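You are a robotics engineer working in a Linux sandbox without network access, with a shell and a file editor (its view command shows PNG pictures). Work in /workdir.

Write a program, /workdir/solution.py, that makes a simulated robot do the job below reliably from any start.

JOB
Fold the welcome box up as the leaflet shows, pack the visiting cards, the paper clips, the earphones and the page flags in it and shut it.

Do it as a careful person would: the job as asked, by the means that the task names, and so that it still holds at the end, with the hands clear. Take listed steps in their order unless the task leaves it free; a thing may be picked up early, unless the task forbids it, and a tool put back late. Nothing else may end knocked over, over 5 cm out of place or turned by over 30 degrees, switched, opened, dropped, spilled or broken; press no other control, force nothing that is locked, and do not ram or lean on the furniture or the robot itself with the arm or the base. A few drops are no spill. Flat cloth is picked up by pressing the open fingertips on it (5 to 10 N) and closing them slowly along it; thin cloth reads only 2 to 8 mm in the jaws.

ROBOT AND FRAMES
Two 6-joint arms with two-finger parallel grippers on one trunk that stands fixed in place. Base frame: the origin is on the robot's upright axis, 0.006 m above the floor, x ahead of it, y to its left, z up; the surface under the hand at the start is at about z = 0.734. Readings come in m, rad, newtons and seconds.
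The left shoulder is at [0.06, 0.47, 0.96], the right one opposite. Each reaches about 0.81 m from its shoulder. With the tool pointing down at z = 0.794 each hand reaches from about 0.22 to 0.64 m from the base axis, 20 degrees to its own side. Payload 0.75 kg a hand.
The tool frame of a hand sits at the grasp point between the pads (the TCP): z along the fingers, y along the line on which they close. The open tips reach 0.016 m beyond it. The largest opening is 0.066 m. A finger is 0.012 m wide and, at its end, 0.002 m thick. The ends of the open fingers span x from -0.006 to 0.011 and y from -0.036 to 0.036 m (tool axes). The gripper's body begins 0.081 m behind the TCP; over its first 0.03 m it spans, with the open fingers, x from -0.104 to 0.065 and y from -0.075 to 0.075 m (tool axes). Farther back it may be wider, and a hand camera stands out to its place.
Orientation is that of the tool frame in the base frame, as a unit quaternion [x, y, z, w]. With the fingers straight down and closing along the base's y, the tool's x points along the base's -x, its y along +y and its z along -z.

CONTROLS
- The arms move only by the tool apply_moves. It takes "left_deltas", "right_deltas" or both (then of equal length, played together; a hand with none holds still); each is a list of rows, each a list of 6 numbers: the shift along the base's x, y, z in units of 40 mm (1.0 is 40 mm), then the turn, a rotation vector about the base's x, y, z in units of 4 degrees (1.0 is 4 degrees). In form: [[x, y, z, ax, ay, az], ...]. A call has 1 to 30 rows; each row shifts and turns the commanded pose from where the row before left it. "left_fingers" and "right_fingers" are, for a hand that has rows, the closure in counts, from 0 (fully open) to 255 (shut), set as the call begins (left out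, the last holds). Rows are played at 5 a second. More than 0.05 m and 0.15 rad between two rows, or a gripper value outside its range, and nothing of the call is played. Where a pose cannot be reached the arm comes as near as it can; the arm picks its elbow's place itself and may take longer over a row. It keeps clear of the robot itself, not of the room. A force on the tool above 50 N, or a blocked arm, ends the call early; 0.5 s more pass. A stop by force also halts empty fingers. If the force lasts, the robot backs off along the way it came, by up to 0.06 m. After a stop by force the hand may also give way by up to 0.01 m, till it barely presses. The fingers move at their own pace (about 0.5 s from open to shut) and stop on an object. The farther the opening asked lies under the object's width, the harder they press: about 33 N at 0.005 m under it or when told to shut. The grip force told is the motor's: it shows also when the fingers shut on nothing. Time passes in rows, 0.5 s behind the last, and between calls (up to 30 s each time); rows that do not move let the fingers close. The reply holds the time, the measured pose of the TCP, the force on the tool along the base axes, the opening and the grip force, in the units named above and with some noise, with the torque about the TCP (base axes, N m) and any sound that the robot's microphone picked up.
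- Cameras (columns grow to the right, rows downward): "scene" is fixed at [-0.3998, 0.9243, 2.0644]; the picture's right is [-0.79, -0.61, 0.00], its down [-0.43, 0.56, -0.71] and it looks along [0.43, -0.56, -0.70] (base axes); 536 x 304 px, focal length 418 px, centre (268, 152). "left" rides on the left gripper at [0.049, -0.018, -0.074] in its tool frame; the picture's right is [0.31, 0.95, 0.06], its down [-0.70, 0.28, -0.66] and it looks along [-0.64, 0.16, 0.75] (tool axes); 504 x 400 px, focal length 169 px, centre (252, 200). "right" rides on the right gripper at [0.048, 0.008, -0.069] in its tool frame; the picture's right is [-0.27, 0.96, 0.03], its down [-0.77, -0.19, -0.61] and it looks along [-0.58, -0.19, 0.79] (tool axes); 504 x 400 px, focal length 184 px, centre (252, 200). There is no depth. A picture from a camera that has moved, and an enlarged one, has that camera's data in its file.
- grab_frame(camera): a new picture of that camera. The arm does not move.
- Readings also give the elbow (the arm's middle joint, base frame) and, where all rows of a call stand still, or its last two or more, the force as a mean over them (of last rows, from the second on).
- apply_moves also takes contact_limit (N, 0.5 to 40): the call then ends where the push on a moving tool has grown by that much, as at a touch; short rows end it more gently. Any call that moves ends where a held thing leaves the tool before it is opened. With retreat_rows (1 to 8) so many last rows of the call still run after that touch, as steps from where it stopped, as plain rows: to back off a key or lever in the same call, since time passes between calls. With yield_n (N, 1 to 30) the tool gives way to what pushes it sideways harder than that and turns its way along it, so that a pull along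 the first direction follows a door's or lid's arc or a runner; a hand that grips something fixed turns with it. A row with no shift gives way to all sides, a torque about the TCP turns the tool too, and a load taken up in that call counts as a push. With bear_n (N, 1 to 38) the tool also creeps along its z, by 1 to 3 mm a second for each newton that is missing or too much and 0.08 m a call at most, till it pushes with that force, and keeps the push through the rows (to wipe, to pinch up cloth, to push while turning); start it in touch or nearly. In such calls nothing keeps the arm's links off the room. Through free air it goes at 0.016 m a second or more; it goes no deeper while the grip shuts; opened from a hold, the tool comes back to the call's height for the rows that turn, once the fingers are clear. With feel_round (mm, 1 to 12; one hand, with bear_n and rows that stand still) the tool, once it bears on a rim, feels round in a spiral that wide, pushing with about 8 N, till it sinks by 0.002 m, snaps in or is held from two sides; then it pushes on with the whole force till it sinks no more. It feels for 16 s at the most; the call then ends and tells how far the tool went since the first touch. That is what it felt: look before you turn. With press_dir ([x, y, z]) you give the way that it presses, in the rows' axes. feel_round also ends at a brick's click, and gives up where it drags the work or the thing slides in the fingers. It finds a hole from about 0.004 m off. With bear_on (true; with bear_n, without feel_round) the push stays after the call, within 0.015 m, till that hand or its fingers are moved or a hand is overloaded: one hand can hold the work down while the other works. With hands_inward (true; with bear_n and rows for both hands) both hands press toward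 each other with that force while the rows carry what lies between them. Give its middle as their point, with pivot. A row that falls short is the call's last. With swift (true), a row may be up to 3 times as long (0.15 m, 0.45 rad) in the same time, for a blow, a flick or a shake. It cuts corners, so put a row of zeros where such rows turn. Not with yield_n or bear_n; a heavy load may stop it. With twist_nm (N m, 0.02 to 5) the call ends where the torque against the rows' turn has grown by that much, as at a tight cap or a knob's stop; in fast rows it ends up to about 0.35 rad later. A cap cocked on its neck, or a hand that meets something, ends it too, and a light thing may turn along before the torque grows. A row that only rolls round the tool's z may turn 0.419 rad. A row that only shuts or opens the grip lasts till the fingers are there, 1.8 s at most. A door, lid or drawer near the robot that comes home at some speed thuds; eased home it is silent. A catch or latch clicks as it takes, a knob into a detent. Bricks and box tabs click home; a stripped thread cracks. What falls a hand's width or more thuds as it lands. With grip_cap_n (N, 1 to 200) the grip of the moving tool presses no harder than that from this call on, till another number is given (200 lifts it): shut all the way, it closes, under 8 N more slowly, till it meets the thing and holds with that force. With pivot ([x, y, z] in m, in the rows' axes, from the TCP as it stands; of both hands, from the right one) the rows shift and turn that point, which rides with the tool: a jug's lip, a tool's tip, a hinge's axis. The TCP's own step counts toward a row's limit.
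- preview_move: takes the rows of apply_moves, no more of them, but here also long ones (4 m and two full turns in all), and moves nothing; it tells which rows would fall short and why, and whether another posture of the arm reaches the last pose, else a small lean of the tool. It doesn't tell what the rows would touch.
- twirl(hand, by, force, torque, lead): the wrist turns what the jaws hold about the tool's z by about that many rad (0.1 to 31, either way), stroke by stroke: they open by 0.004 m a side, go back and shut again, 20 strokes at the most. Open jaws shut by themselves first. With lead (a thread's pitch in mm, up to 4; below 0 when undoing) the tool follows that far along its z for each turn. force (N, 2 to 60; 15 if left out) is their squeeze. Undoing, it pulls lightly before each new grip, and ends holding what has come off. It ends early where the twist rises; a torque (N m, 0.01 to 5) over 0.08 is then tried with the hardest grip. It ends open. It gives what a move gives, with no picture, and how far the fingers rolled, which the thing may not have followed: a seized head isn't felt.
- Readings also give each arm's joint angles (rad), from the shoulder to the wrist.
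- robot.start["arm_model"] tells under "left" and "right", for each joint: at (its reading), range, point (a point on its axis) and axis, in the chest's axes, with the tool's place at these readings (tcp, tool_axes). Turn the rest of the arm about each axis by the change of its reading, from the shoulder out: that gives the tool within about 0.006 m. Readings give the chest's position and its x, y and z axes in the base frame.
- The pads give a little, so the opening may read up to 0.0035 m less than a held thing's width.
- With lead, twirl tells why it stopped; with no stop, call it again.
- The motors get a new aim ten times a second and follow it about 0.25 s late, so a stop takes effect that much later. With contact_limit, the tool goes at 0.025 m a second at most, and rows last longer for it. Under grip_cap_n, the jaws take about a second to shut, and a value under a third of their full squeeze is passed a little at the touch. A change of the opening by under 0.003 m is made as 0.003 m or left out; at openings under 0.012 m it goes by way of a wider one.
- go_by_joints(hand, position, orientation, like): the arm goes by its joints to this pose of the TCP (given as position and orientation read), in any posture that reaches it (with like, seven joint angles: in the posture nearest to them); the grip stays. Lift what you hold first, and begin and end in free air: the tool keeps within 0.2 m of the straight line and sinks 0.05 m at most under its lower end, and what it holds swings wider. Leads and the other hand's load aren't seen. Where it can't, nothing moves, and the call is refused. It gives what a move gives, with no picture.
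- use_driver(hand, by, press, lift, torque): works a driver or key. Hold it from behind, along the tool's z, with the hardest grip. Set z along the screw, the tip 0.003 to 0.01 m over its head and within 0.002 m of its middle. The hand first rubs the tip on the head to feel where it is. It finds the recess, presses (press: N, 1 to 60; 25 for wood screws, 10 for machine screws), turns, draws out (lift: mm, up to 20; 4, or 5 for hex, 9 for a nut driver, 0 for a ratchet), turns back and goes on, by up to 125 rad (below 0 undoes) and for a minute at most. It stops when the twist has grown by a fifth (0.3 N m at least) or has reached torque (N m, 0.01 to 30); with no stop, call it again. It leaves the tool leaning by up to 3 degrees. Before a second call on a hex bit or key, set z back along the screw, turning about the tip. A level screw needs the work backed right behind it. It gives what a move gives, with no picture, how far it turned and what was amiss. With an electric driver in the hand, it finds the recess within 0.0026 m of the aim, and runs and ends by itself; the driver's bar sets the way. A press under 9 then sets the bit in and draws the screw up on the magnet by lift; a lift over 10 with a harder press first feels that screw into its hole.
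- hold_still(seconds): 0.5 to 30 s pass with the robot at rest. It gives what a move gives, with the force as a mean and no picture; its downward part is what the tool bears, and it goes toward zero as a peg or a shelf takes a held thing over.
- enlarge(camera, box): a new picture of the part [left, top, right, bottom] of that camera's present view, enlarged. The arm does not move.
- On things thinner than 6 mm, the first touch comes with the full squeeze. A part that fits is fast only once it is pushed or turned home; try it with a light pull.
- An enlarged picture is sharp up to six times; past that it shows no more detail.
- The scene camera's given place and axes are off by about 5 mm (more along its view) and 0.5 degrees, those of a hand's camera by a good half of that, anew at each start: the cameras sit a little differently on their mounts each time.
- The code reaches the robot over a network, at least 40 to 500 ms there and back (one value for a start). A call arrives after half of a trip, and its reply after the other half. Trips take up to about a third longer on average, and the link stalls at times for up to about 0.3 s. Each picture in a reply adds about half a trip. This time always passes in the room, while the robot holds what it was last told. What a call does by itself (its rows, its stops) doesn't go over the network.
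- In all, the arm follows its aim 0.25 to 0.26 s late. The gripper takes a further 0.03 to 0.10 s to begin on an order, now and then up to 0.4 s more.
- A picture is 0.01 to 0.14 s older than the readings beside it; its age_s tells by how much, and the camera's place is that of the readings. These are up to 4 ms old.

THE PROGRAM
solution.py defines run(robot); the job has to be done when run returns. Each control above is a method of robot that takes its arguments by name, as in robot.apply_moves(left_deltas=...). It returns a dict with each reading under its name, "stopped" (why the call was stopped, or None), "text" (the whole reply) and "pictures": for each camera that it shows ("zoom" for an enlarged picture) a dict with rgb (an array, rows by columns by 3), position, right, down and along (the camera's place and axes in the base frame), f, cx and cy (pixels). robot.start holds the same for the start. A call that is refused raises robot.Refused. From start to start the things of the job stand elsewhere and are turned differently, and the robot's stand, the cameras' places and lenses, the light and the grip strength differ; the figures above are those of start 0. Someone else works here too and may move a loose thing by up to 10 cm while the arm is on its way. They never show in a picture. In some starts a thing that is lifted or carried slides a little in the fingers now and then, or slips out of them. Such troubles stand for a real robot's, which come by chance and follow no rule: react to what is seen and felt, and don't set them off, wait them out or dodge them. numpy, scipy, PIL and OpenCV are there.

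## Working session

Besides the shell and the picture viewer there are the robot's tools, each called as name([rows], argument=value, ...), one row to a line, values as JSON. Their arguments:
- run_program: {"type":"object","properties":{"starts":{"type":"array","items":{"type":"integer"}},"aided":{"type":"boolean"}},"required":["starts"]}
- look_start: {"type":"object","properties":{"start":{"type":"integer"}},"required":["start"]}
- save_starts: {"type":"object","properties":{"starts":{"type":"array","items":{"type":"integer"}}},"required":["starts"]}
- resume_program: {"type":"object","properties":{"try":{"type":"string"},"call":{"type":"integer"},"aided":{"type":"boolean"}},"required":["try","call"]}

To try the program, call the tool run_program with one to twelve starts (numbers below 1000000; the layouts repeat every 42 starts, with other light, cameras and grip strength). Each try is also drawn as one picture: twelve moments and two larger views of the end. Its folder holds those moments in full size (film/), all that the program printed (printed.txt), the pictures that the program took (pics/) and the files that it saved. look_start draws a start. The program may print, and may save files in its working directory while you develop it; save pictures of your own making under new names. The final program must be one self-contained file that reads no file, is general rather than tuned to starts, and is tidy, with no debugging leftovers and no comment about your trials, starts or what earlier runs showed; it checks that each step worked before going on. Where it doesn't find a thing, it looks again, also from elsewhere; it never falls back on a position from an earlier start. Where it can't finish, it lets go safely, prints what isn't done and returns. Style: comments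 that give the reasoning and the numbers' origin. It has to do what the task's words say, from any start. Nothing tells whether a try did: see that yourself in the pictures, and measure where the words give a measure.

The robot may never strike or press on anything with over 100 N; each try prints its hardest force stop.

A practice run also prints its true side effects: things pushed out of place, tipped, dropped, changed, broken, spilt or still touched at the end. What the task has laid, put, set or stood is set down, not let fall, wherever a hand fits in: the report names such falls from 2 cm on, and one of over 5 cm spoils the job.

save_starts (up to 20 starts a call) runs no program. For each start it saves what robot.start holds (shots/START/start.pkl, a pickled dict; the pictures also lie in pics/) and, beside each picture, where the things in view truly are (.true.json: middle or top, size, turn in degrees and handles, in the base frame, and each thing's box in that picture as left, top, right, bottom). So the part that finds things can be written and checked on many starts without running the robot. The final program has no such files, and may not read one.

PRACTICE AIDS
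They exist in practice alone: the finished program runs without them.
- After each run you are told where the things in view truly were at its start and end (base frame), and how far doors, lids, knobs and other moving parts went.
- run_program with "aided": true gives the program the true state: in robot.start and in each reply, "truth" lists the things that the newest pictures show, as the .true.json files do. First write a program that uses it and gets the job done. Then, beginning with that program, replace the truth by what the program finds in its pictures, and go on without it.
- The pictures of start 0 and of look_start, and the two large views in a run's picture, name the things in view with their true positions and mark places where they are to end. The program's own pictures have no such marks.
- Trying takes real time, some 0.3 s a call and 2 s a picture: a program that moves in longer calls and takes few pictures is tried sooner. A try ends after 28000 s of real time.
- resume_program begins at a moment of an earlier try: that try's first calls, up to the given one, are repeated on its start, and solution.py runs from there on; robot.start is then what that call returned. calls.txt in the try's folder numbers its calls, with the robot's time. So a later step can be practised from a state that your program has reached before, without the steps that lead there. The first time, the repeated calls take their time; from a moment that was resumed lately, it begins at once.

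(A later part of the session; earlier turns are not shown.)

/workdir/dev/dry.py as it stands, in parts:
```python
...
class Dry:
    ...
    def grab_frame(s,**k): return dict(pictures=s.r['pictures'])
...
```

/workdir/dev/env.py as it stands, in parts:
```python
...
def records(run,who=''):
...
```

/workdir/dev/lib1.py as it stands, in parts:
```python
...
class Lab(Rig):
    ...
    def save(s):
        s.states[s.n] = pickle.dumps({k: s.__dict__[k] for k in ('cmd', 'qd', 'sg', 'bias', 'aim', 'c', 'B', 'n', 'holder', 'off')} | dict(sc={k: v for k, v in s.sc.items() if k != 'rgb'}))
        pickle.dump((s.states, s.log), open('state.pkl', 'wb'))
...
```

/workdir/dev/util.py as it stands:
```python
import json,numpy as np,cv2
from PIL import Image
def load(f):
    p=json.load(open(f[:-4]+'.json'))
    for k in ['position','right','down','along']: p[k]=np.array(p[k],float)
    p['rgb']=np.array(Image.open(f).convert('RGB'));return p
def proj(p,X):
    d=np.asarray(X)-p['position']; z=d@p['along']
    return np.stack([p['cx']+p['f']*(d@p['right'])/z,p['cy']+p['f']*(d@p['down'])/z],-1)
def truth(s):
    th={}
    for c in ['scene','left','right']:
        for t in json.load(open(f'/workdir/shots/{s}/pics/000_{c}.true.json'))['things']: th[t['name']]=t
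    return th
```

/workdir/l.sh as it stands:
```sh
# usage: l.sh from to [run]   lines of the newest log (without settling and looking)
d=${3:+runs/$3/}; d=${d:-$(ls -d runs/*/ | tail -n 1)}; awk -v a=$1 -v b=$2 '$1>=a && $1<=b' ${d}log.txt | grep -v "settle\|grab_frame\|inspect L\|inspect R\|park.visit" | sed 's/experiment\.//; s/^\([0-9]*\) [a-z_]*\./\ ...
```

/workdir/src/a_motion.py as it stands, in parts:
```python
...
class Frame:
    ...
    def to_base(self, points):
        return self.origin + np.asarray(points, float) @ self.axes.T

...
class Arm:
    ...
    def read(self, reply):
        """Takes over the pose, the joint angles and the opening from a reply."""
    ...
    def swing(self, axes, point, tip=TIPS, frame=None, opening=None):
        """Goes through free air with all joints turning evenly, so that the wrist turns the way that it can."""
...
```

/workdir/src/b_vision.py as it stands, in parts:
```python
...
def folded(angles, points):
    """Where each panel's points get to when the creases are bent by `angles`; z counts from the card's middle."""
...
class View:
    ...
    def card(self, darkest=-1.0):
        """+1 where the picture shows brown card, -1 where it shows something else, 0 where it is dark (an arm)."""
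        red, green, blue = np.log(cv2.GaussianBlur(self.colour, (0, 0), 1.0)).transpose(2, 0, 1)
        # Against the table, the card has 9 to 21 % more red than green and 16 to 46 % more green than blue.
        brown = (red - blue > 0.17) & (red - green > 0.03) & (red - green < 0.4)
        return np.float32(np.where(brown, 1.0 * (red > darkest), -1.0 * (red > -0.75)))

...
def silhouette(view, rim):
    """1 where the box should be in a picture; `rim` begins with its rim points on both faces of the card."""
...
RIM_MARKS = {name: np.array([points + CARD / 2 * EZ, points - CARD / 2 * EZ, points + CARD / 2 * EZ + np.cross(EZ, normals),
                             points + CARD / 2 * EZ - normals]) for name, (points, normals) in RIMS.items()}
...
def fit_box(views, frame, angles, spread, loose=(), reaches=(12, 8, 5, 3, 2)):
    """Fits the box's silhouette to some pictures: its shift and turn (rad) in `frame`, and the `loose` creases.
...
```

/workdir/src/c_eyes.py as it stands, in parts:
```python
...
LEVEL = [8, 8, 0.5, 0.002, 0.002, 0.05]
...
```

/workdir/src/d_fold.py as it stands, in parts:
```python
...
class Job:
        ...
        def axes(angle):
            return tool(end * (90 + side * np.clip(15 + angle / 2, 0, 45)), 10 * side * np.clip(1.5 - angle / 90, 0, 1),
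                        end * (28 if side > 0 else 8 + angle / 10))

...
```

```bash
cd /workdir && python3 - <<'EOF'
from PIL import Image
import numpy as np
d='runs/088_start32/pics/'
ims=[np.array(Image.open(d+f).convert('RGB')) for f in ('880_right.png','921_right.png','962_right.png','825_left.png','790_left.png','943_right.png')]
Image.fromarray(np.vstack([np.hstack(ims[:3]),np.hstack(ims[3:])])).save('pics/m.png')
EOF
grep "glance" runs/089_start32/log.txt runs/089_start39/log.txt | grep TRACK; ls runs/088_start39/film; ls runs/088_start39/pics/*.png | tail -36 | xargs -n1 basename | tr '\n' ' '; awk '$3!="apply_moves"' runs/088_start39/calls.txt | tail -50 | tr '\n' ';'; cat runs/088_start32/pics/880_right.json
```

```text
runs/089_start32/log.txt:773 TRACK glance err 3,3,0.4
runs/089_start32/log.txt:805 TRACK glance err 4,3,0.2
runs/089_start32/log.txt:859 TRACK glance err 16,2,0.2
runs/089_start32/log.txt:890 TRACK glance err 5,0,0.2
runs/089_start39/log.txt:753 TRACK glance err 4,-6,-0.4
runs/089_start39/log.txt:808 TRACK glance err 3,-5,-0.7
runs/089_start39/log.txt:858 TRACK glance err 4,-6,-0.3
runs/089_start39/log.txt:890 TRACK glance err 3,-6,-0.5
00_0s.png
01_32s.png
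02_68s.png
03_130s.png
04_195s.png
05_277s.png
06_384s.png
07_530s.png
08_708s.png
09_875s.png
10_1022s.png
11_1190s.png
254_left.png 256_left.png 274_left.png 276_left.png 292_left.png 295_left.png 306_left.png 308_left.png 319_left.png 321_left.png 331_right.png 333_right.png 343_right.png 345_right.png 358_right.png 360_right.png 374_right.png 376_right.png 394_right.png 396_right.png 399_left.png 401_left.png 413_right.png 415_right.png 514_right.png 516_right.png 519_left.png 521_left.png 534_right.png 536_right.png 591_right.png 593_right.png 596_left.png 598_left.png 611_right.png 613_right.png 568 1114.1 s apply_moves;569 1115.4 s apply_moves;570 1116.2 s apply_moves;571 1117.3 s apply_moves;572 1118.3 s apply_moves;573 1119.7 s apply_moves;574 1120.7 s apply_moves;575 1121.6 s apply_moves;576 1122.4 s apply_moves;577 1124.1 s apply_moves;578 1125.2 s apply_moves;579 1126.2 s apply_moves;580 1128.0 s apply_moves;581 1130.0 s apply_moves;582 1131.7 s apply_moves;583 1133.3 s apply_moves;584 1134.4 s apply_moves;585 1137.6 s apply_moves;586 1141.3 s apply_moves;587 1144.0 s apply_moves;588 1145.0 s apply_moves;589 1146.1 s apply_moves;590 1147.7 s apply_moves;591 1149.1 s apply_moves;592 1150.5 s apply_moves;593 1152.0 s apply_moves;594 1153.8 s apply_moves;595 1155.5 s apply_moves;596 1157.0 s apply_moves;597 1158.5 s apply_moves;598 1159.8 s apply_moves;599 1160.6 s apply_moves;600 1161.9 s apply_moves;601 1164.8 s apply_moves;602 1166.2 s apply_moves;603 1167.5 s apply_moves;604 1168.4 s apply_moves;605 1170.8 s apply_moves;606 1175.9 s apply_moves;607 1177.3 s apply_moves;608 1178.6 s apply_moves;609 1179.4 s apply_moves;610 1180.3 s apply_moves;611 1182.2 s apply_moves;612 1183.6 s apply_moves;613 1184.9 s apply_moves;614 1185.8 s apply_moves;615 1186.6 s apply_moves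;616 1188.5 s apply_moves;617 1189.9 s apply_moves;{"position": [0.4214, -0.08, 0.9323], "right": [-0.3162, -0.9487, 0.0042], "down": [-0.7621, 0.2567, 0.5945], "along": [-0.565, 0.1847, -0.8041], "f": 167.6, "cx": 252.0, "cy": 200.0, "age_s": 0.039}
```

View /workdir/pics/m.png

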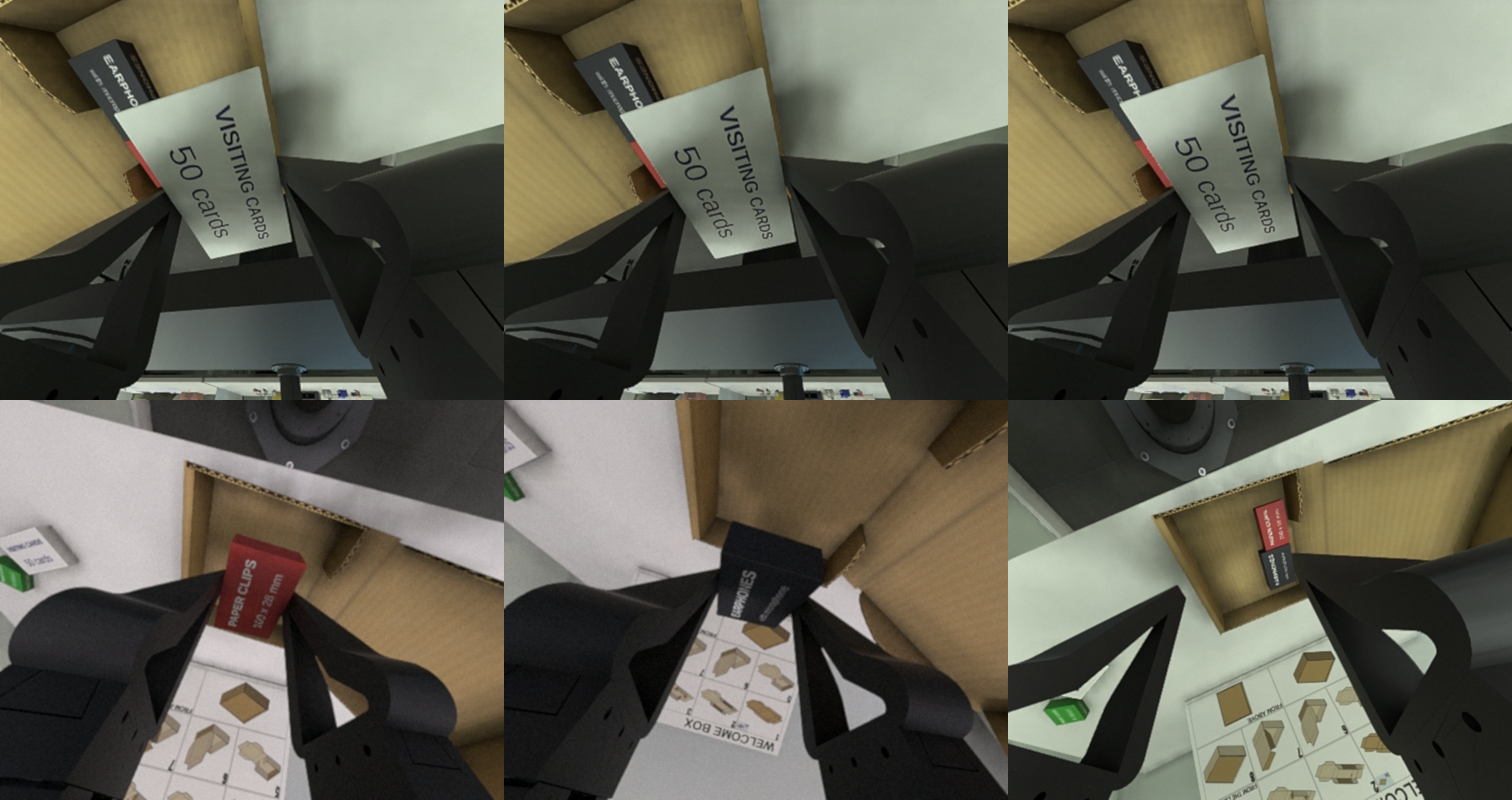

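```bash
cd /workdir && cat > dev/t31.py <<'EOF'
exec(open('dev/env.py').read())
out=[]
for d in sorted(glob.glob('runs/08[3569]_*')):
    try: R=records(d[5:],'glance')
    except Exception as e: print(d,e); continue
    for r in R:
        j=r['job']; out.append((d[5:],r['n'],r['view'],j.rig.frame,dict(j.angles),r['view'].arm is j.front))
print(len(out))
for d,n,v,f,A,front in out:
    fit=fit_box([v],f,A,LEVEL+[15],['back wall'])
    sil=silhouette(v,f.to_base(folded(A,RIM_MARKS))); c=v.card()>0
    o=(c&(sil==0)).sum()/c.sum()
    print(d,n,'F' if front else 'B','flip' if v.axes[0,2]<0 else '    ','pts %d sh %.2f cov %.1f shift %.1f,%.1f,%.1f out %.3f'%(fit.points,fit.share,np.trace(fit.covariance[:2,:2]),*fit.shift[:2],np.degrees(fit.swing[2]),o))
EOF
python3 dev/t31.py > /tmp/g.txt; head -1 /tmp/g.txt; grep -c flip /tmp/g.txt; sed 's/    /norm/' /tmp/g.txt | awk 'NF>8' | sort -k6 -n | head -50; echo; sed 's/    /norm/' /tmp/g.txt | awk 'NF>8' | sort -k14 -n | tail -8
```

```text
114
78
083_start42 785 Bnorm  pts 60 sh 1.00 cov 0.2 shift -1.0,0.7,-0.1 out 0.116
083_start44 677 Fnorm  pts 159 sh 0.98 cov 0.0 shift 0.4,0.3,-0.0 out 0.107
083_start44 728 Fnorm  pts 58 sh 0.98 cov 0.2 shift 0.2,0.6,-0.0 out 0.102
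083_start44 762 Bnorm  pts 99 sh 0.93 cov 0.0 shift 0.2,0.5,-0.0 out 0.124
083_start48 699 Bnorm  pts 103 sh 0.96 cov 0.0 shift 0.0,0.3,-0.2 out 0.195
083_start48 731 Bnorm  pts 77 sh 0.90 cov 0.1 shift -0.9,0.6,-0.1 out 0.066
083_start48 812 Fnorm  pts 56 sh 0.98 cov 0.2 shift -0.5,0.2,-0.2 out 0.134
083_start52 734 Fnorm  pts 139 sh 0.93 cov 0.0 shift 0.3,0.2,0.0 out 0.171
083_start57 849 Fnorm  pts 125 sh 0.95 cov 0.0 shift 0.5,-0.4,0.0 out 0.222
083_start59 842 Bnorm  pts 71 sh 0.99 cov 0.0 shift -0.8,0.6,0.1 out 0.179
083_start59 875 Fnorm  pts 52 sh 0.98 cov 0.2 shift -1.3,0.4,-0.2 out 0.298
083_start60 708 Bnorm  pts 120 sh 0.96 cov 0.0 shift 0.1,0.4,0.1 out 0.068
083_start60 740 Bnorm  pts 74 sh 0.97 cov 0.1 shift -1.3,0.9,0.0 out 0.045
083_start60 787 Fnorm  pts 105 sh 1.00 cov 0.0 shift 0.1,-0.4,0.0 out 0.086
083_start60 819 Fnorm  pts 54 sh 0.96 cov 0.2 shift -0.8,0.1,-0.3 out 0.078
083_start61 738 Fnorm  pts 194 sh 0.98 cov 0.0 shift 0.6,-0.2,0.0 out 0.163
083_start89 778 Bnorm  pts 69 sh 0.97 cov 0.1 shift -1.7,1.1,0.3 out 0.089
083_start89 808 Fnorm  pts 140 sh 0.97 cov 0.0 shift 0.4,0.1,0.1 out 0.214
085_start21 754 Fnorm  pts 67 sh 1.00 cov 0.1 shift -0.2,-0.4,-0.0 out 0.216
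085_start23 713 Fnorm  pts 175 sh 0.98 cov 0.0 shift -0.1,-0.3,-0.2 out 0.049
085_start24 672 Fnorm  pts 175 sh 0.95 cov 0.0 shift 0.4,-0.2,0.2 out 0.125
085_start25 822 Bnorm  pts 89 sh 0.95 cov 0.0 shift -0.9,0.1,-0.2 out 0.064
085_start25 934 Bnorm  pts 145 sh 0.93 cov 0.0 shift 0.5,-0.1,-0.0 out 0.100
085_start26 703 Bnorm  pts 139 sh 0.89 cov 0.0 shift 1.9,-0.9,0.1 out 0.068
085_start26 822 Fnorm  pts 147 sh 0.96 cov 0.0 shift 0.6,-0.5,0.1 out 0.133
085_start27 750 Bnorm  pts 69 sh 0.99 cov 0.1 shift -0.8,0.2,0.3 out 0.096
085_start29 734 Bnorm  pts 86 sh 0.99 cov 0.1 shift -0.7,0.6,0.0 out 0.090
085_start30 801 Bnorm  pts 130 sh 0.98 cov 0.0 shift 0.7,0.3,0.1 out 0.155
085_start31 826 Fnorm  pts 139 sh 0.97 cov 0.0 shift 0.3,-0.3,0.2 out 0.193
086_start22 852 Bnorm  pts 156 sh 0.96 cov 0.0 shift 0.8,-0.7,0.1 out 0.119
086_start24 683 Fnorm  pts 177 sh 0.94 cov 0.0 shift -0.3,-0.2,0.0 out 0.126
086_start27 730 Bnorm  pts 69 sh 0.97 cov 0.1 shift -0.4,0.4,0.4 out 0.102
089_start32 773 Bnorm  pts 68 sh 0.86 cov 0.1 shift -1.4,0.5,0.1 out 0.040
089_start32 805 Bnorm  pts 157 sh 0.92 cov 0.0 shift -0.7,0.5,-0.1 out 0.084
089_start39 808 Bnorm  pts 64 sh 0.96 cov 0.1 shift -1.0,0.1,-0.2 out 0.094
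089_start39 890 Fnorm  pts 62 sh 0.97 cov 0.1 shift -1.3,0.5,-0.1 out 0.142
089_start39 753 B flip pts 22 sh 1.00 cov 1.0 shift -0.6,1.0,-0.4 out 0.000
085_start30 697 B flip pts 23 sh 0.88 cov 0.5 shift 0.6,0.4,0.9 out 0.051
083_start51 715 F flip pts 30 sh 1.00 cov 0.2 shift -0.3,0.2,-0.1 out 0.000
085_start28 829 B flip pts 30 sh 0.97 cov 0.3 shift -1.2,0.5,0.0 out 0.005
089_start32 859 F flip pts 33 sh 0.73 cov 0.6 shift 12.2,-0.3,0.1 out 0.007
085_start29 703 F flip pts 34 sh 1.00 cov 0.1 shift 0.2,0.5,0.1 out 0.005
083_start52 788 B flip pts 38 sh 0.97 cov 0.6 shift -1.1,-0.1,-0.4 out 0.010
083_start59 793 F flip pts 45 sh 1.00 cov 0.1 shift -0.2,0.2,0.1 out 0.006
083_start61 707 B flip pts 45 sh 1.00 cov 0.1 shift 0.3,1.6,0.0 out 0.003
083_start61 826 B flip pts 45 sh 0.94 cov 0.1 shift 0.5,1.2,-0.1 out 0.019
085_start27 870 B flip pts 48 sh 0.98 cov 0.2 shift -0.7,1.2,-0.2 out 0.009
089_start39 858 F flip pts 48 sh 0.91 cov 0.3 shift 0.3,-0.1,0.2 out 0.002
083_start54 799 B flip pts 49 sh 0.94 cov 0.1 shift 0.0,-0.1,-0.0 out 0.016
085_start20 708 B flip pts 52 sh 0.96 cov 0.2 shift -1.7,0.6,-0.1 out 0.134

085_start30 697 B flip pts 23 sh 0.88 cov 0.5 shift 0.6,0.4,0.9 out 0.051
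086_start22 817 F flip pts 97 sh 1.00 cov 0.0 shift 0.1,-0.3,0.0 out 0.084
086_start20 730 B flip pts 53 sh 0.98 cov 0.2 shift -2.1,1.3,-0.1 out 0.130
085_start20 708 B flip pts 52 sh 0.96 cov 0.2 shift -1.7,0.6,-0.1 out 0.134
085_start28 882 F flip pts 176 sh 0.97 cov 0.0 shift 0.2,-0.6,0.2 out 0.178
083_start57 815 B flip pts 61 sh 1.00 cov 0.1 shift 0.8,0.5,-0.0 out 0.197
083_start55 666 B flip pts 132 sh 0.96 cov 0.0 shift 0.1,-0.3,0.1 out 0.220
086_start24 758 B flip pts 66 sh 0.99 cov 0.1 shift -0.2,0.7,1.3 out 0.261
```

```bash
cd /workdir && python3 - <<'EOF'
from PIL import Image
import numpy as np
d='runs/088_start39/pics/'
ims=[np.array(Image.open(d+f).convert('RGB')) for f in ('394_right.png','413_right.png','415_right.png','514_right.png','534_right.png','611_right.png')]
Image.fromarray(np.vstack([np.hstack(ims[:3]),np.hstack(ims[3:])])).save('pics/m.png')
EOF
sed -n 385,617p runs/088_start39/calls.txt | awk '$4!="apply_moves"{printf "%s %s %s;",$1,$2,$4}'; grep -n "pin_ears\|roll_inner\|push_wall\|pinch\|bear_on\|tilt" runs/089_start39/log.txt | awk -F: '{print $2}' | awk '{print $1}' | sed -n '1p;$p'
```

```text
461 941.5 grab_frame;463 943.6 grab_frame;466 950.0 grab_frame;468 952.0 grab_frame;480 973.0 grab_frame;482 975.2 grab_frame;536 1062.5 grab_frame;538 1064.6 grab_frame;541 1070.5 grab_frame;543 1072.6 grab_frame;555 1093.4 grab_frame;557 1095.6 grab_frame;151
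678
```

View /workdir/pics/m.png

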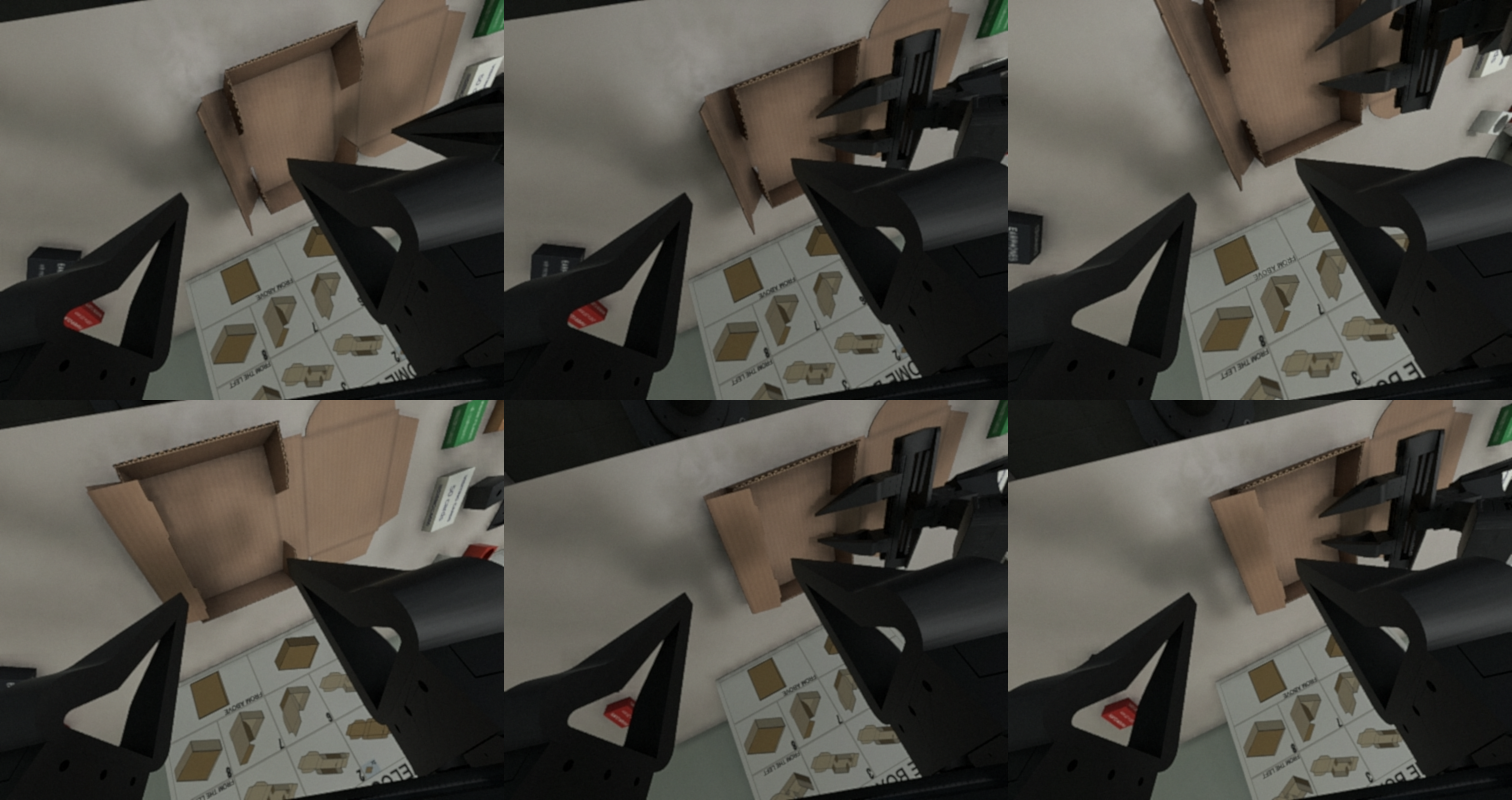

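```bash
cd /workdir && awk '{d=$2-p; p=$2; if($1>=360&&$1<=540) printf "%s:%.1f%s ",$1,d,($4=="apply_moves"?"":substr($4,1,1))}' runs/088_start39/calls.txt; echo; n=$(grep -m1 "pin_ears" runs/089_start39/log.txt | awk '{print $1}'); sh l.sh $n $((n+75)) 089_start39
```

```text
360:1.3 361:1.4 362:1.7 363:1.8 364:0.2g 365:2.0 366:0.2g 367:3.7 368:1.0 369:2.3 370:1.1 371:1.1 372:1.6 373:2.3 374:1.4 375:1.5 376:0.9 377:1.1 378:1.0 379:0.9 380:0.8 381:0.8 382:1.5 383:1.2 384:1.3 385:1.6 386:1.6 387:1.2 388:2.1 389:1.7 390:1.7 391:1.1 392:3.3 393:3.9 394:2.6 395:1.1 396:1.1 397:1.5 398:1.4 399:1.4 400:1.9 401:1.9 402:1.6 403:1.3 404:1.8 405:1.3 406:1.9 407:0.9 408:1.8 409:2.0 410:2.0 411:0.9 412:1.8 413:1.7 414:1.8 415:0.8 416:1.9 417:1.3 418:2.5 419:1.0 420:1.5 421:1.5 422:1.8 423:2.3 424:2.6 425:1.1 426:1.4 427:1.5 428:1.5 429:1.4 430:1.9 431:2.2 432:2.7 433:1.1 434:1.5 435:1.5 436:1.4 437:1.5 438:1.8 439:2.3 440:2.7 441:1.0 442:1.5 443:1.5 444:1.5 445:1.4 446:1.9 447:2.2 448:1.5 449:1.4 450:1.3 451:0.8 452:1.1 453:3.2 454:1.5 455:1.4 456:0.8 457:2.9 458:5.0 459:1.5 460:3.1 461:0.1g 462:1.9 463:0.2g 464:3.5 465:2.7 466:0.2g 467:1.9 468:0.1g 469:6.8 470:1.1 471:1.4 472:1.9 473:1.0 474:1.4 475:1.3 476:0.9 477:1.3 478:1.9 479:1.9 480:0.1g 481:2.1 482:0.1g 483:3.8 484:1.1 485:2.3 486:1.0 487:1.1 488:1.6 489:2.3 490:1.4 491:0.9 492:1.5 493:1.3 494:0.8 495:1.1 496:1.2 497:0.9 498:0.8 499:1.0 500:0.8 501:0.9 502:2.2 503:1.6 504:1.2 505:1.2 506:1.5 507:2.2 508:1.7 509:1.7 510:1.0 511:3.3 512:3.6 513:2.7 514:1.1 515:1.0 516:1.5 517:1.5 518:1.4 519:1.5 520:1.8 521:1.9 522:1.5 523:1.4 524:1.3 525:0.8 526:1.3 527:2.8 528:1.5 529:1.2 530:0.9 531:2.3 532:5.1 533:1.4 534:1.4 535:2.9 536:0.1g 537:2.0 538:0.1g 539:3.1 540:2.7 
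371 pin_ears L 3,81,109.8 e3,1,-0 F-1,1,-2 w65.8 box-4,5,0 
372 pin_ears L 3,82,65.6 e3,2,-0 F3,-3,-3 
376 pin_ears L 1,80,50.8 e1,0,2 f0,-1,-8 F3,-3,-12 LS74 LB89 RB89 box-3,5,0 
377 pin_ears L 1,77,49.0 e1,-2,0 f0,-1,-12 F2,-3,-15 w58.6 LS76 RS75 LB92 RB91 
378 pin_ears L 1,77,46.6 e1,-1,-0 f0,-1,-12 F1,-1,-14 w52.5 LS79 RS78 
379 pin_ears L 1,77,45.0 e1,-1,0 f0,-1,-12 F1,-2,-15 w47.8 LS82 RS81 
380 pin_ears L 0,78,42.6 e0,0,-0 f0,-1,-12 F1,-2,-13 w42.3 LS85 RS83 LB91 RB90 
381 pin_ears L 0,77,40.1 e0,0,-1 f0,-1,-12 F2,-3,-15 w36.5 LS88 RS86 
382 press L 1,78,38.8 e0,0,-1 f0,-1,-27 F-1,1,-29 LS90 RS88 
386 TRACK True err 5,-4,-0.2 at 406,6,3 t820
387 roll_and_press R 37,-194,109.0 e-1,1,-1 F-7,-3,2 w0.0 box-5,4,0 
388 roll_inner_wall R 35,-182,55.0 e-3,3,-0 F5,2,-2 
389 push_wall_upright R 33,-136,59.8 e-5,6,-0 f0,2,0 F5,3,-2 w15.9 
390 push_wall_upright R 34,-126,68.0 e-4,4,1 f0,2,0 F-2,0,-3 w33.1 
391 push_wall_upright R 33,-111,72.4 e-5,4,0 f0,2,0 F5,2,-3 w49.9 FW63 
392 push_wall_upright R 34,-90,76.6 e-4,5,1 f0,2,0 F5,3,-4 w49.9 LF89 RF89 FW78 
393 push_wall_upright R 34,-84,40.0 e-4,2,1 f0,3,0 F6,5,-4 LF90 RF90 FW90 WT12 IW20 
394 roll_inner_wall R 34,-53,79.6 e-4,2,0 f0,4,-2 F0,3,2 w53.9 WT20 IW31 
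395 roll_inner_wall R 35,-45,67.8 e-3,3,0 f0,3,-3 F3,5,-4 w51.0 FW91 WT35 IW37 
396 roll_inner_wall R 35,-41,57.3 e-3,2,1 f0,2,-3 F5,7,-6 w48.1 FW90 WT50 
397 roll_inner_wall R 35,-42,44.4 e-3,3,1 f0,1,-3 F6,6,-4 w45.2 WT68 IW38 box-5,5,0 
398 roll_inner_wall R 35,-46,32.5 e-3,3,1 f0,0,-2 F-1,1,-2 w39.7 LS90 RS89 RB89 WT86 IW37 box-5,4,1 STOP stopped in row 3 (right hand): the held thing left the tool; the 
399 roll_inner_wall R 36,-46,32.0 e-2,3,0 f0,0,-2 F5,3,-4 w39.7 LS92 RS91 LB90 RB87 WT88 IW36 
400 insist R 36,-46,31.4 e-2,3,-1 f0,-2,-1 F0,-1,-3 box-5,5,1 
401 insist R 36,-47,31.5 e-2,2,-0 f0,-4,1 F2,-2,-3 RB86 WT89 box-5,4,1 
402 roll_inner_wall R 36,-52,26.3 e-2,3,1 f0,0,-2 F6,4,-6 w33.1 WT98 IW39 
403 insist R 36,-53,25.2 e-2,2,0 f0,-1,-2 F5,3,-4 IW41 
404 roll_inner_wall R 36,-58,21.7 e-2,3,1 f0,-1,-1 F7,5,-5 w25.5 IW52 box-5,4,0 
405 pinch_walls R 38,-73,17.6 e0,0,-2 f0,0,-10 F3,4,-11 w22.3 IW59 tab-55.8,4.0 
406 pinch_walls R 37,-71,10.4 e-1,2,-5 f0,0,-13 F0,0,-12 w24.9 LB89 FW89 WT97 IW61 tab-56.6,4.0 
407 pinch_walls R 37,-71,8.6 e-1,2,0 f0,0,-16 F-2,-4,-20 w24.9 tab-56.8,3.9 
408 tilt R 37,-71,7.7 e-1,3,-1 f0,0,-3 F7,6,-5 WT96 IW63 tab-57.2,3.9 
409 tilt R 38,-79,8.3 e0,-3,1 f0,0,-3 F-7,-6,-1 w8.4 RS92 LB90 FW90 WT70 IW110 tab-75.6,3.1 box-5,5,1 
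410 tilt R 38,-79,7.7 e0,-1,-1 f0,0,-3 F-9,-8,-0 box-4,5,1 
411 pinch_walls R 38,-79,7.6 e0,0,-0 f0,0,-8 F7,6,-11 WT71 IW109 tab-75.6,3.0 box-5,5,1 
412 let_go L 0,77,147.8 e1,0,-2 F1,0,4 LS90 RS91 LB87 
413 press_tabs L -76,31,96.5 e0,1,-3 F-1,4,1 w0.0 RS90 box-4,5,1 
414 press_tabs L -65,-74,70.9 e1,2,-3 F2,-7,-1 
415 bear_on_wall L -65,-74,72.2 e1,2,-3 F-1,2,4 tab-75.5,3.0 
416 bear_on_wall L -67,-73,63.0 e-1,3,-3 F0,1,-3 WT72 tab-75.6,3.0 
421 bear_on_wall L -68,-78,53.3 e-2,-2,5 F2,-5,-8 box-5,5,1 
422 press L -67,-78,53.0 e0,0,-0 f0,-6,-17 F-1,-4,-17 WT75 IW105 BW-1 tab-75.7,2.6 
423 press_tabs R 38,-79,6.2 e0,0,-2 f0,0,-8 F7,7,-11 w8.7 WT83 IW98 tab-75.6,1.7 click click
424 press R 38,-79,6.2 e0,0,-0 F-1,-1,2 IW97 
425 press_tabs R 41,-76,8.5 e3,3,2 F-5,-5,3 w14.5 FW89 WT85 IW94 box-5,4,1 
426 press L -68,-79,51.1 e0,-2,-1 f0,-11,-34 F-3,-6,-29 WT95 IW84 BW-1 box-5,4,1 tilt2 
427 press_tabs box-9,3,3 
428 press_tabs L -75,29,102.7 e1,-1,3 F-2,7,2 FW90 box-9,4,3 
429 release_wall R 39,-77,8.3 e1,2,2 F1,0,2 w65.5 
430 release_wall R 38,-79,104.7 e0,0,-2 F0,-1,3 
435 TRACK True err 4,-6,-0.7 at 401,3,5 t930
436 grip_wall R 0,-77,106.5 e0,1,-3 F-7,-7,2 w35.4 box-4,6,1 
437 grip_wall R 0,-78,56.1 e0,0,-4 F-2,0,-2 
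441 grip_wall R 0,-77,19.0 e0,1,4 F0,-1,-2 
442 grip_wall R 0,-77,17.6 e0,1,3 F-3,-1,-6 w8.7 WT94 IW86 box-4,7,0 
443 grip_wall R -2,-80,18.2 e-2,-2,3 F-5,-4,4 box-4,4,1 
```

```bash
cd /workdir && cat > dev/stub.py <<'EOF'
import pickle
def run(robot):
    out=[robot.start]
    for c in ('right','left'): out.append(robot.grab_frame(camera=c))
    th={}
    for r in out:
        t=r.get('truth') or []
        if isinstance(t,dict): t=t['things']
        th.update({x['name']:x for x in t})
    print(' '.join('%s=%.0f'%(''.join(w[0] for w in n.split()[2:]).upper(),x['now']) for n,x in th.items() if 'now' in x and abs(x['now'])>1), th['welcome box']['centre'], th['welcome box']['yaw'])
    print({k:v for k,v in robot.start.items() if k[-8:] in ('position','st_force','_opening') and 'chest' not in k})
    pickle.dump((out,th),open('snap.pkl','wb'))
EOF
cp dev/stub.py solution.py
```

```text
(no output)
```

resume_program(try="088_start39", call=381, aided=true)

```text
start 39: the program ran to its end; ended at 805 s after 2 calls; force stops 0; side effects: welcome inner is still touched; welcome right back ear is still touched; welcome left back ear is still touched; picture: runs/090_start39/film.png
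truly, at the start (base frame, m): welcome box middle [0.437, -0.122, 0.744], turned -2.0 degrees; visiting cards middle [0.325, 0.335, 0.752], turned -10.0 degrees; welcome box inside top [0.437, -0.12, 0.746], turned -2.0 degrees; paper clips middle [0.584, -0.443, 0.753], turned 171.0 degrees; earphones middle [0.473, -0.394, 0.754], turned -44.0 degrees; page flags middle [0.377, 0.235, 0.752], turned 0.0 degrees; welcome box left front ear middle [0.322, -0.225, 0.744], turned to -0.0 degrees (shut 90.0, open 0.0); welcome box left lid wing middle [0.343, 0.092, 0.744], turned to 0.0 degrees (shut 90.0, open 0.0); welcome box front wall middle [0.433, -0.228, 0.744], turned to -0.0 degrees (shut 90.0, open 0.0); welcome box wall top middle [0.432, -0.256, 0.744], turned to -0.0 degrees (shut 90.0, open 0.0); welcome box inner wall middle [0.431, -0.283, 0.744], turned to 0.0 degrees (shut 90.0, open 0.0); welcome box left side middle [0.326, -0.118, 0.744], turned to 0.0 degrees (shut 90.0, open 0.0); welcome box left back ear middle [0.329, -0.012, 0.744], turned to 0.0 degrees (shut 90.0, open 0.0); welcome box lid middle [0.444, 0.086, 0.744], turned to 0.0 degrees (shut 90.0, open 0.0); welcome box lid flap middle [0.447, 0.182, 0.744], turned to 0.0 degrees (shut 90.0, open 0.0); welcome box back wall middle [0.44, -0.015, 0.744], turned to -0.0 degrees (shut 90.0, open 0.0)
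truly, at the end (base frame, m): welcome box middle [0.403, 0.015, 0.744], turned 3.0 degrees; visiting cards middle [0.449, 0.417, 0.752], turned 0.0 degrees; welcome box inside top [0.403, 0.016, 0.746], turned 3.0 degrees; paper clips middle [0.584, -0.443, 0.753], turned 171.0 degrees; earphones middle [0.473, -0.394, 0.754], turned -44.0 degrees; page flags middle [0.333, 0.395, 0.752], turned 1.0 degrees; welcome box right front ear middle [0.464, -0.06, 0.768], turned to 90.1 degrees (shut 90.0, open 0.0); welcome box wall top middle [0.407, -0.065, 0.796], turned to 24.3 degrees (shut 90.0, open 0.0); welcome box inner wall middle [0.406, -0.041, 0.807], turned to 46.2 degrees (shut 90.0, open 0.0); welcome box front wall middle [0.407, -0.066, 0.769], turned to 90.5 degrees (shut 90.0, open 0.0); welcome box right back ear middle [0.458, 0.095, 0.768], turned to 90.9 degrees (shut 90.0, open 0.0); welcome box left back ear middle [0.341, 0.089, 0.768], turned to 92.8 degrees (shut 90.0, open 0.0); welcome box back wall middle [0.398, 0.121, 0.744], turned to 0.0 degrees (shut 90.0, open 0.0); welcome box right side middle [0.489, 0.019, 0.769], turned to 90.5 degrees (shut 90.0, open 0.0); welcome box left side middle [0.317, 0.01, 0.769], turned to 91.6 degrees (shut 90.0, open 0.0); welcome box left front ear middle [0.35, -0.066, 0.768], turned to 90.1 degrees (shut 90.0, open 0.0)
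truly, parts that move: welcome box left front ear turns from 90 (shut) to 0 (open) degrees: -0 at the start, -10.1 to 145.6 on the way, 90.1 at the end; welcome box left lid wing turns from 90 (shut) to 0 (open) degrees: 0 at the start, 0 to 0 on the way, 0 at the end; welcome box front wall turns from 90 (shut) to 0 (open) degrees: -0 at the start, -0 to 94.9 on the way, 90.5 at the end; welcome box wall top turns from 90 (shut) to 0 (open) degrees: -0 at the start, -0 to 25.2 on the way, 24.3 at the end; welcome box inner wall turns from 90 (shut) to 0 (open) degrees: 0 at the start, 0 to 48.8 on the way, 46.2 at the end; welcome box left side turns from 90 (shut) to 0 (open) degrees: 0 at the start, 0 to 130.6 on the way, 91.6 at the end; welcome box left back ear turns from 90 (shut) to 0 (open) degrees: 0 at the start, 0 to 145.5 on the way, 92.8 at the end; welcome box lid turns from 90 (shut) to 0 (open) degrees: 0 at the start, -0.1 to 0 on the way, -0 at the end
RFE=90 WT=24 IW=46 FW=90 RBE=91 LBE=93 RS=90 LS=92 LFE=90 [0.403, 0.015, 0.744] 3.0
{'left_position': [0.3872, 0.0471, 0.7774], 'left_wrist_force': [-3.1, 2.4, 31.6], 'left_opening': 0.0325, 'right_position': [0.4627, -0.0639, 0.8115], 'right_wrist_force': [2.5, -3.5, 3.8], 'right_opening': 0.051}
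```

resume_program(try="088_start39", call=391, aided=true)

```text
start 39: the program ran to its end; ended at 820 s after 2 calls; force stops 0; side effects: welcome front is still touched; welcome inner is still touched; welcome right back ear is still touched; welcome left back ear is still touched; picture: runs/091_start39/film.png
truly, at the start (base frame, m): welcome box middle [0.437, -0.122, 0.744], turned -2.0 degrees; visiting cards middle [0.325, 0.335, 0.752], turned -10.0 degrees; welcome box inside top [0.437, -0.12, 0.746], turned -2.0 degrees; paper clips middle [0.584, -0.443, 0.753], turned 171.0 degrees; earphones middle [0.473, -0.394, 0.754], turned -44.0 degrees; page flags middle [0.377, 0.235, 0.752], turned 0.0 degrees; welcome box left front ear middle [0.322, -0.225, 0.744], turned to -0.0 degrees (shut 90.0, open 0.0); welcome box left lid wing middle [0.343, 0.092, 0.744], turned to 0.0 degrees (shut 90.0, open 0.0); welcome box front wall middle [0.433, -0.228, 0.744], turned to -0.0 degrees (shut 90.0, open 0.0); welcome box wall top middle [0.432, -0.256, 0.744], turned to -0.0 degrees (shut 90.0, open 0.0); welcome box inner wall middle [0.431, -0.283, 0.744], turned to 0.0 degrees (shut 90.0, open 0.0); welcome box left side middle [0.326, -0.118, 0.744], turned to 0.0 degrees (shut 90.0, open 0.0); welcome box left back ear middle [0.329, -0.012, 0.744], turned to 0.0 degrees (shut 90.0, open 0.0); welcome box lid middle [0.444, 0.086, 0.744], turned to 0.0 degrees (shut 90.0, open 0.0); welcome box lid flap middle [0.447, 0.182, 0.744], turned to 0.0 degrees (shut 90.0, open 0.0); welcome box back wall middle [0.44, -0.015, 0.744], turned to -0.0 degrees (shut 90.0, open 0.0)
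truly, at the end (base frame, m): welcome box middle [0.404, 0.017, 0.744], turned 4.0 degrees; visiting cards middle [0.449, 0.417, 0.752], turned 0.0 degrees; welcome box inside top [0.404, 0.018, 0.746], turned 4.0 degrees; paper clips middle [0.584, -0.443, 0.753], turned 171.0 degrees; earphones middle [0.473, -0.394, 0.754], turned -44.0 degrees; page flags middle [0.333, 0.395, 0.752], turned 1.0 degrees; welcome box right front ear middle [0.466, -0.058, 0.769], turned to 89.9 degrees (shut 90.0, open 0.0); welcome box front wall middle [0.409, -0.064, 0.769], turned to 90.5 degrees (shut 90.0, open 0.0); welcome box inner wall middle [0.409, -0.058, 0.772], turned to 120.3 degrees (shut 90.0, open 0.0); welcome box wall top middle [0.409, -0.061, 0.795], turned to 59.1 degrees (shut 90.0, open 0.0); welcome box right back ear middle [0.458, 0.097, 0.768], turned to 93.0 degrees (shut 90.0, open 0.0); welcome box left back ear middle [0.341, 0.089, 0.768], turned to 94.1 degrees (shut 90.0, open 0.0); welcome box back wall middle [0.398, 0.123, 0.744], turned to 0.0 degrees (shut 90.0, open 0.0); welcome box left front ear middle [0.353, -0.065, 0.768], turned to 89.9 degrees (shut 90.0, open 0.0); welcome box right side middle [0.49, 0.022, 0.769], turned to 90.4 degrees (shut 90.0, open 0.0); welcome box left side middle [0.319, 0.011, 0.769], turned to 91.9 degrees (shut 90.0, open 0.0)
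truly, parts that move: welcome box left front ear turns from 90 (shut) to 0 (open) degrees: -0 at the start, -0 to 90.1 on the way, 89.9 at the end; welcome box left lid wing turns from 90 (shut) to 0 (open) degrees: 0 at the start, 0 to 0 on the way, 0 at the end; welcome box front wall turns from 90 (shut) to 0 (open) degrees: -0 at the start, -0 to 90.6 on the way, 90.5 at the end; welcome box wall top turns from 90 (shut) to 0 (open) degrees: -0 at the start, -0 to 59.1 on the way, 59.1 at the end; welcome box inner wall turns from 90 (shut) to 0 (open) degrees: 0 at the start, 0 to 130.6 on the way, 120.3 at the end; welcome box left side turns from 90 (shut) to 0 (open) degrees: 0 at the start, 0 to 91.9 on the way, 91.9 at the end; welcome box left back ear turns from 90 (shut) to 0 (open) degrees: 0 at the start, 0 to 94.1 on the way, 94.1 at the end; welcome box lid turns from 90 (shut) to 0 (open) degrees: 0 at the start, 0 to 0 on the way, 0 at the end
RFE=90 FW=90 IW=120 WT=59 RBE=93 LBE=94 LFE=90 RS=90 LS=92 [0.404, 0.017, 0.744] 4.0
{'left_position': [0.3879, 0.0473, 0.7777], 'left_wrist_force': [-1.5, -0.8, 27.9], 'left_opening': 0.0331, 'right_position': [0.4457, -0.0607, 0.7628], 'right_wrist_force': [-6.9, -8.4, 10.7], 'right_opening': 0.0084}
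```

```bash
cd /workdir && cat > dev/t32.py <<'EOF'
import glob,re,sys
for d in sorted(sum([glob.glob('runs/%s_*/log.txt'%a) for a in sys.argv[1:]],[])):
    A={'WT':0,'IW':0};o=[];press=0;done=0;pre=None
    for l in open(d):
        if 'MEASURE' in l: continue
        w=l.split()
        if len(w)<2: continue
        old=dict(A)
        for k,v in re.findall(r' (WT|IW)(-?\d+)',l): A[k]=int(v)
        if w[1].endswith('.roll_inner_wall'): o.append('%d/%d'%(A['WT'],A['IW']))
        if w[1].startswith('press_tabs.let_go'): o.append('| %d/%d'%(A['WT'],A['IW']))
        if w[1]=='bear_on_wall.press': o.append('P')
        if 'click' in l: o.append('c'*l.count('click'))
    if o: print(d[5:16],' '.join(o))
EOF
python3 dev/t32.py '07[5-9]' '08?'
```

```text
075_start10 22/2 36/6 52/10 69/13 73/29 75/50 81/59 85/68 | 70/110 P cc P | 93/86
075_start11 34/3 100/6
075_start12 30/2 41/5 55/9 68/13 72/27 74/44 76/61 78/75 | 69/112 P cc P | 94/85
075_start13 8/21 14/30 24/43 40/48 57/50 64/59 70/73 72/86 | 69/111 P cc P | 95/85
075_start4/ 7/3 24/14 45/14 68/14 73/26 82/39 92/47 97/54 | 72/109 P cc P | 95/84
075_start6/ 27/3 36/5 51/10 73/10 90/18 89/29 85/48 89/62 | 66/114 P cc P | 93/86
075_start8/ 28/2 39/5 51/9 68/12 76/22 87/34 97/35 98/48 | 72/108 P cc P | 94/85
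075_start9/ 30/1 39/3 52/7 71/9 92/9 99/18 97/43 98/58 | 72/108 P cc P | 94/85
077_start0/ 8/20 18/32 30/41 48/42 66/42 77/48 91/49 94/54 | 71/109 P cc P
077_start11 32/1 43/4 55/6 70/13 75/25 90/30 93/31 98/38 98/50 | 70/110 P cc P
077_start15 21/5 38/11 50/14 67/16 71/30 72/43 73/68 75/74 75/74 | 70/110 P cc P
077_start17 28/1 40/5 55/9 77/10 84/18 91/30 98/38 98/39 98/52 | 66/114 P P P P P P cc P
077_start18 29/1 43/5 57/9 69/14 72/28 78/40 79/45 81/57 83/67 | 69/111 P cc P
077_start19 19/6 35/12 51/16 68/16 84/16 98/18 99/30 98/48 | 71/109 P cc P
077_start2/ 29/1 41/4 55/8 69/13 74/24 94/30 94/27 98/35 98/34 98/45 98/45 | 75/105 P cc P
077_start9/ 22/6 37/10 54/14 69/18 74/33 96/30 98/35 98/49 | 71/109 P cc P
078_start11 22/1 40/7 54/10 68/14 71/31 76/46 77/45 81/58 86/64 | 72/108 P cc P
078_start18 30/1 44/5 60/9 70/13 73/29 78/43 79/46 89/48 89/48 92/55 | 70/110 P cc 85/94 85/94 85/94 85/94 85/94 85/94 85/94 85/94 | 85/96 P P P P P P P c 94/86 94/86 94/86 94/86 94/86 94/86 94/86 94/86 | 93/88 P P P P P P P P P P
078_start3/ 27/1 41/5 56/9 69/14 74/26 88/32 98/34 98/49 98/49 | 71/110 P cc P
078_start43 26/1 43/6 55/9 69/14 72/32 86/37 97/42 98/50 98/50 | 70/110 P cc P
078_start46 30/1 45/5 60/9 69/16 72/30 76/46 77/48 84/57 84/56 90/60 90/59 | 71/109 P cc P
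078_start47 28/1 42/5 56/9 70/16 92/16 92/30 97/39 97/36 98/46 | 66/114 P cc P P P P P 93/86 93/86 93/86 93/86 93/86 93/86 93/86 93/86 | 90/91 P 90/89 90/89 90/89 90/89 90/89 90/89 90/89 90/89 | 87/94 P P P P P P P P P
078_start49 26/2 41/6 53/9 68/13 74/24 88/32 98/37 98/50 98/50 | 72/108 P cc P
078_start50 21/4 36/9 49/13 65/14 71/27 72/41 76/63 79/71 | 70/110 P P cc P
078_start56 16/1 34/9 52/11 69/13 73/28 89/34 98/36 98/50 | 71/109 P cc P
078_start58 30/1 44/4 61/9 69/14 72/30 88/35 98/36 98/46 | 69/111 P cc P
081_start47 53/55 53/55 53/55 53/55 59/58 61/68 65/77 67/85 | 65/115 P cc P
082_start18 39/12 47/14 56/17 68/21 77/28 87/35 88/53 89/71 | 70/110 P cc P
083_start42 31/1 43/4 59/9 70/15 72/29 81/40 82/41 86/50 90/58 | 71/109 P cc P
083_start44 26/3 41/7 56/11 69/15 74/30 87/35 97/42 98/49 | 71/109 P cc P
083_start48 24/5 37/9 52/13 66/14 89/16 93/25 97/37 97/38 98/54 | 68/112 P cc P
083_start51 30/3 44/6 59/10 75/12 91/12 99/20 99/34 99/36 99/46 | 71/109 P cc P
083_start52 30/1 45/5 60/9 70/16 72/31 70/54 71/53 76/65 77/65 81/69 81/69 | 71/110 P cc P
083_start54 30/1 43/5 59/9 68/14 71/28 71/44 81/57 84/67 | 70/110 P cc P
083_start55 30/1 45/5 61/9 69/18 73/33 86/36 87/35 97/37 98/38 98/47 | 67/113 P cc P
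083_start57 31/2 44/4 55/7 71/12 75/23 90/30 97/39 97/38 98/52 | 67/113 P cc P
083_start59 10/1 33/12 52/12 69/14 72/28 85/33 88/34 98/37 98/52 | 73/108 P cc P
083_start60 23/4 39/9 57/13 70/16 72/31 84/38 85/38 94/45 98/51 | 72/108 P cc P
083_start61 21/4 38/10 54/13 69/16 72/31 90/31 98/37 98/37 98/52 | 69/111 P cc P
083_start89 3/22 11/39 18/56 19/71 18/91 14/117 14/124 14/133 | 59/120 P P cc P
085_start20 29/1 42/4 59/9 70/13 73/27 75/47 84/52 84/52 93/54 94/53 | 70/110 P cc P
085_start21 16/8 32/15 47/19 66/19 72/32 87/35 98/36 98/50 | 72/109 P cc P
085_start22 28/1 42/5 55/9 69/13 74/24 80/37 81/41 86/49 91/56 | 72/108 P cc P
085_start23 21/2 40/8 56/11 72/11 90/11 98/18 98/34 98/34 99/48 | 69/111 P cc P
085_start24 28/2 41/6 56/10 69/15 73/28 92/32 98/37 98/37 98/50 | 70/110 P cc P
085_start25 21/6 36/12 51/16 67/18 70/32 74/46 77/46 81/56 84/65 | 71/109 P cc P
085_start26 25/3 42/8 50/10 71/12 74/25 80/36 97/36 98/51 98/51 | 70/110 P cc P
085_start27 34/4 43/5 58/9 68/16 71/31 82/40 85/40 91/47 98/50 98/49 | 70/110 P cc P
085_start28 11/6 29/17 47/18 68/18 71/30 76/46 77/48 80/59 85/66 86/65 | 70/110 P cc P
085_start29 21/1 35/6 53/11 68/13 75/20 81/39 83/44 91/44 94/44 97/48 97/49 | 65/115 P cc P
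085_start30 6/1 32/12 52/12 71/12 90/12 98/18 98/35 98/47 | 71/109 P P cc P
085_start31 23/3 40/8 50/11 66/12 85/18 97/19 98/21 98/35 98/36 98/48 | 65/115 P cc P
086_start20 34/1 44/3 60/7 71/13 74/27 80/45 81/45 89/46 89/46 97/49 97/49 | 72/108 P cc P
086_start22 34/3 44/4 56/8 69/14 76/23 89/32 98/36 98/37 98/49 | 70/110 P cc P
086_start24 20/6 35/12 49/15 68/16 71/29 74/46 84/49 86/49 90/58 | 71/109 P cc P
086_start27 29/1 42/5 55/9 78/9 79/23 89/27 98/38 98/37 98/48 | 70/111 P cc P
089_start32 26/4 41/9 56/13 68/18 71/31 71/50 72/52 74/66 74/77 | 69/111 P cc P
089_start39 8/16 20/31 35/37 50/37 68/38 86/37 88/36 98/39 98/52 | 71/109 P cc P
```

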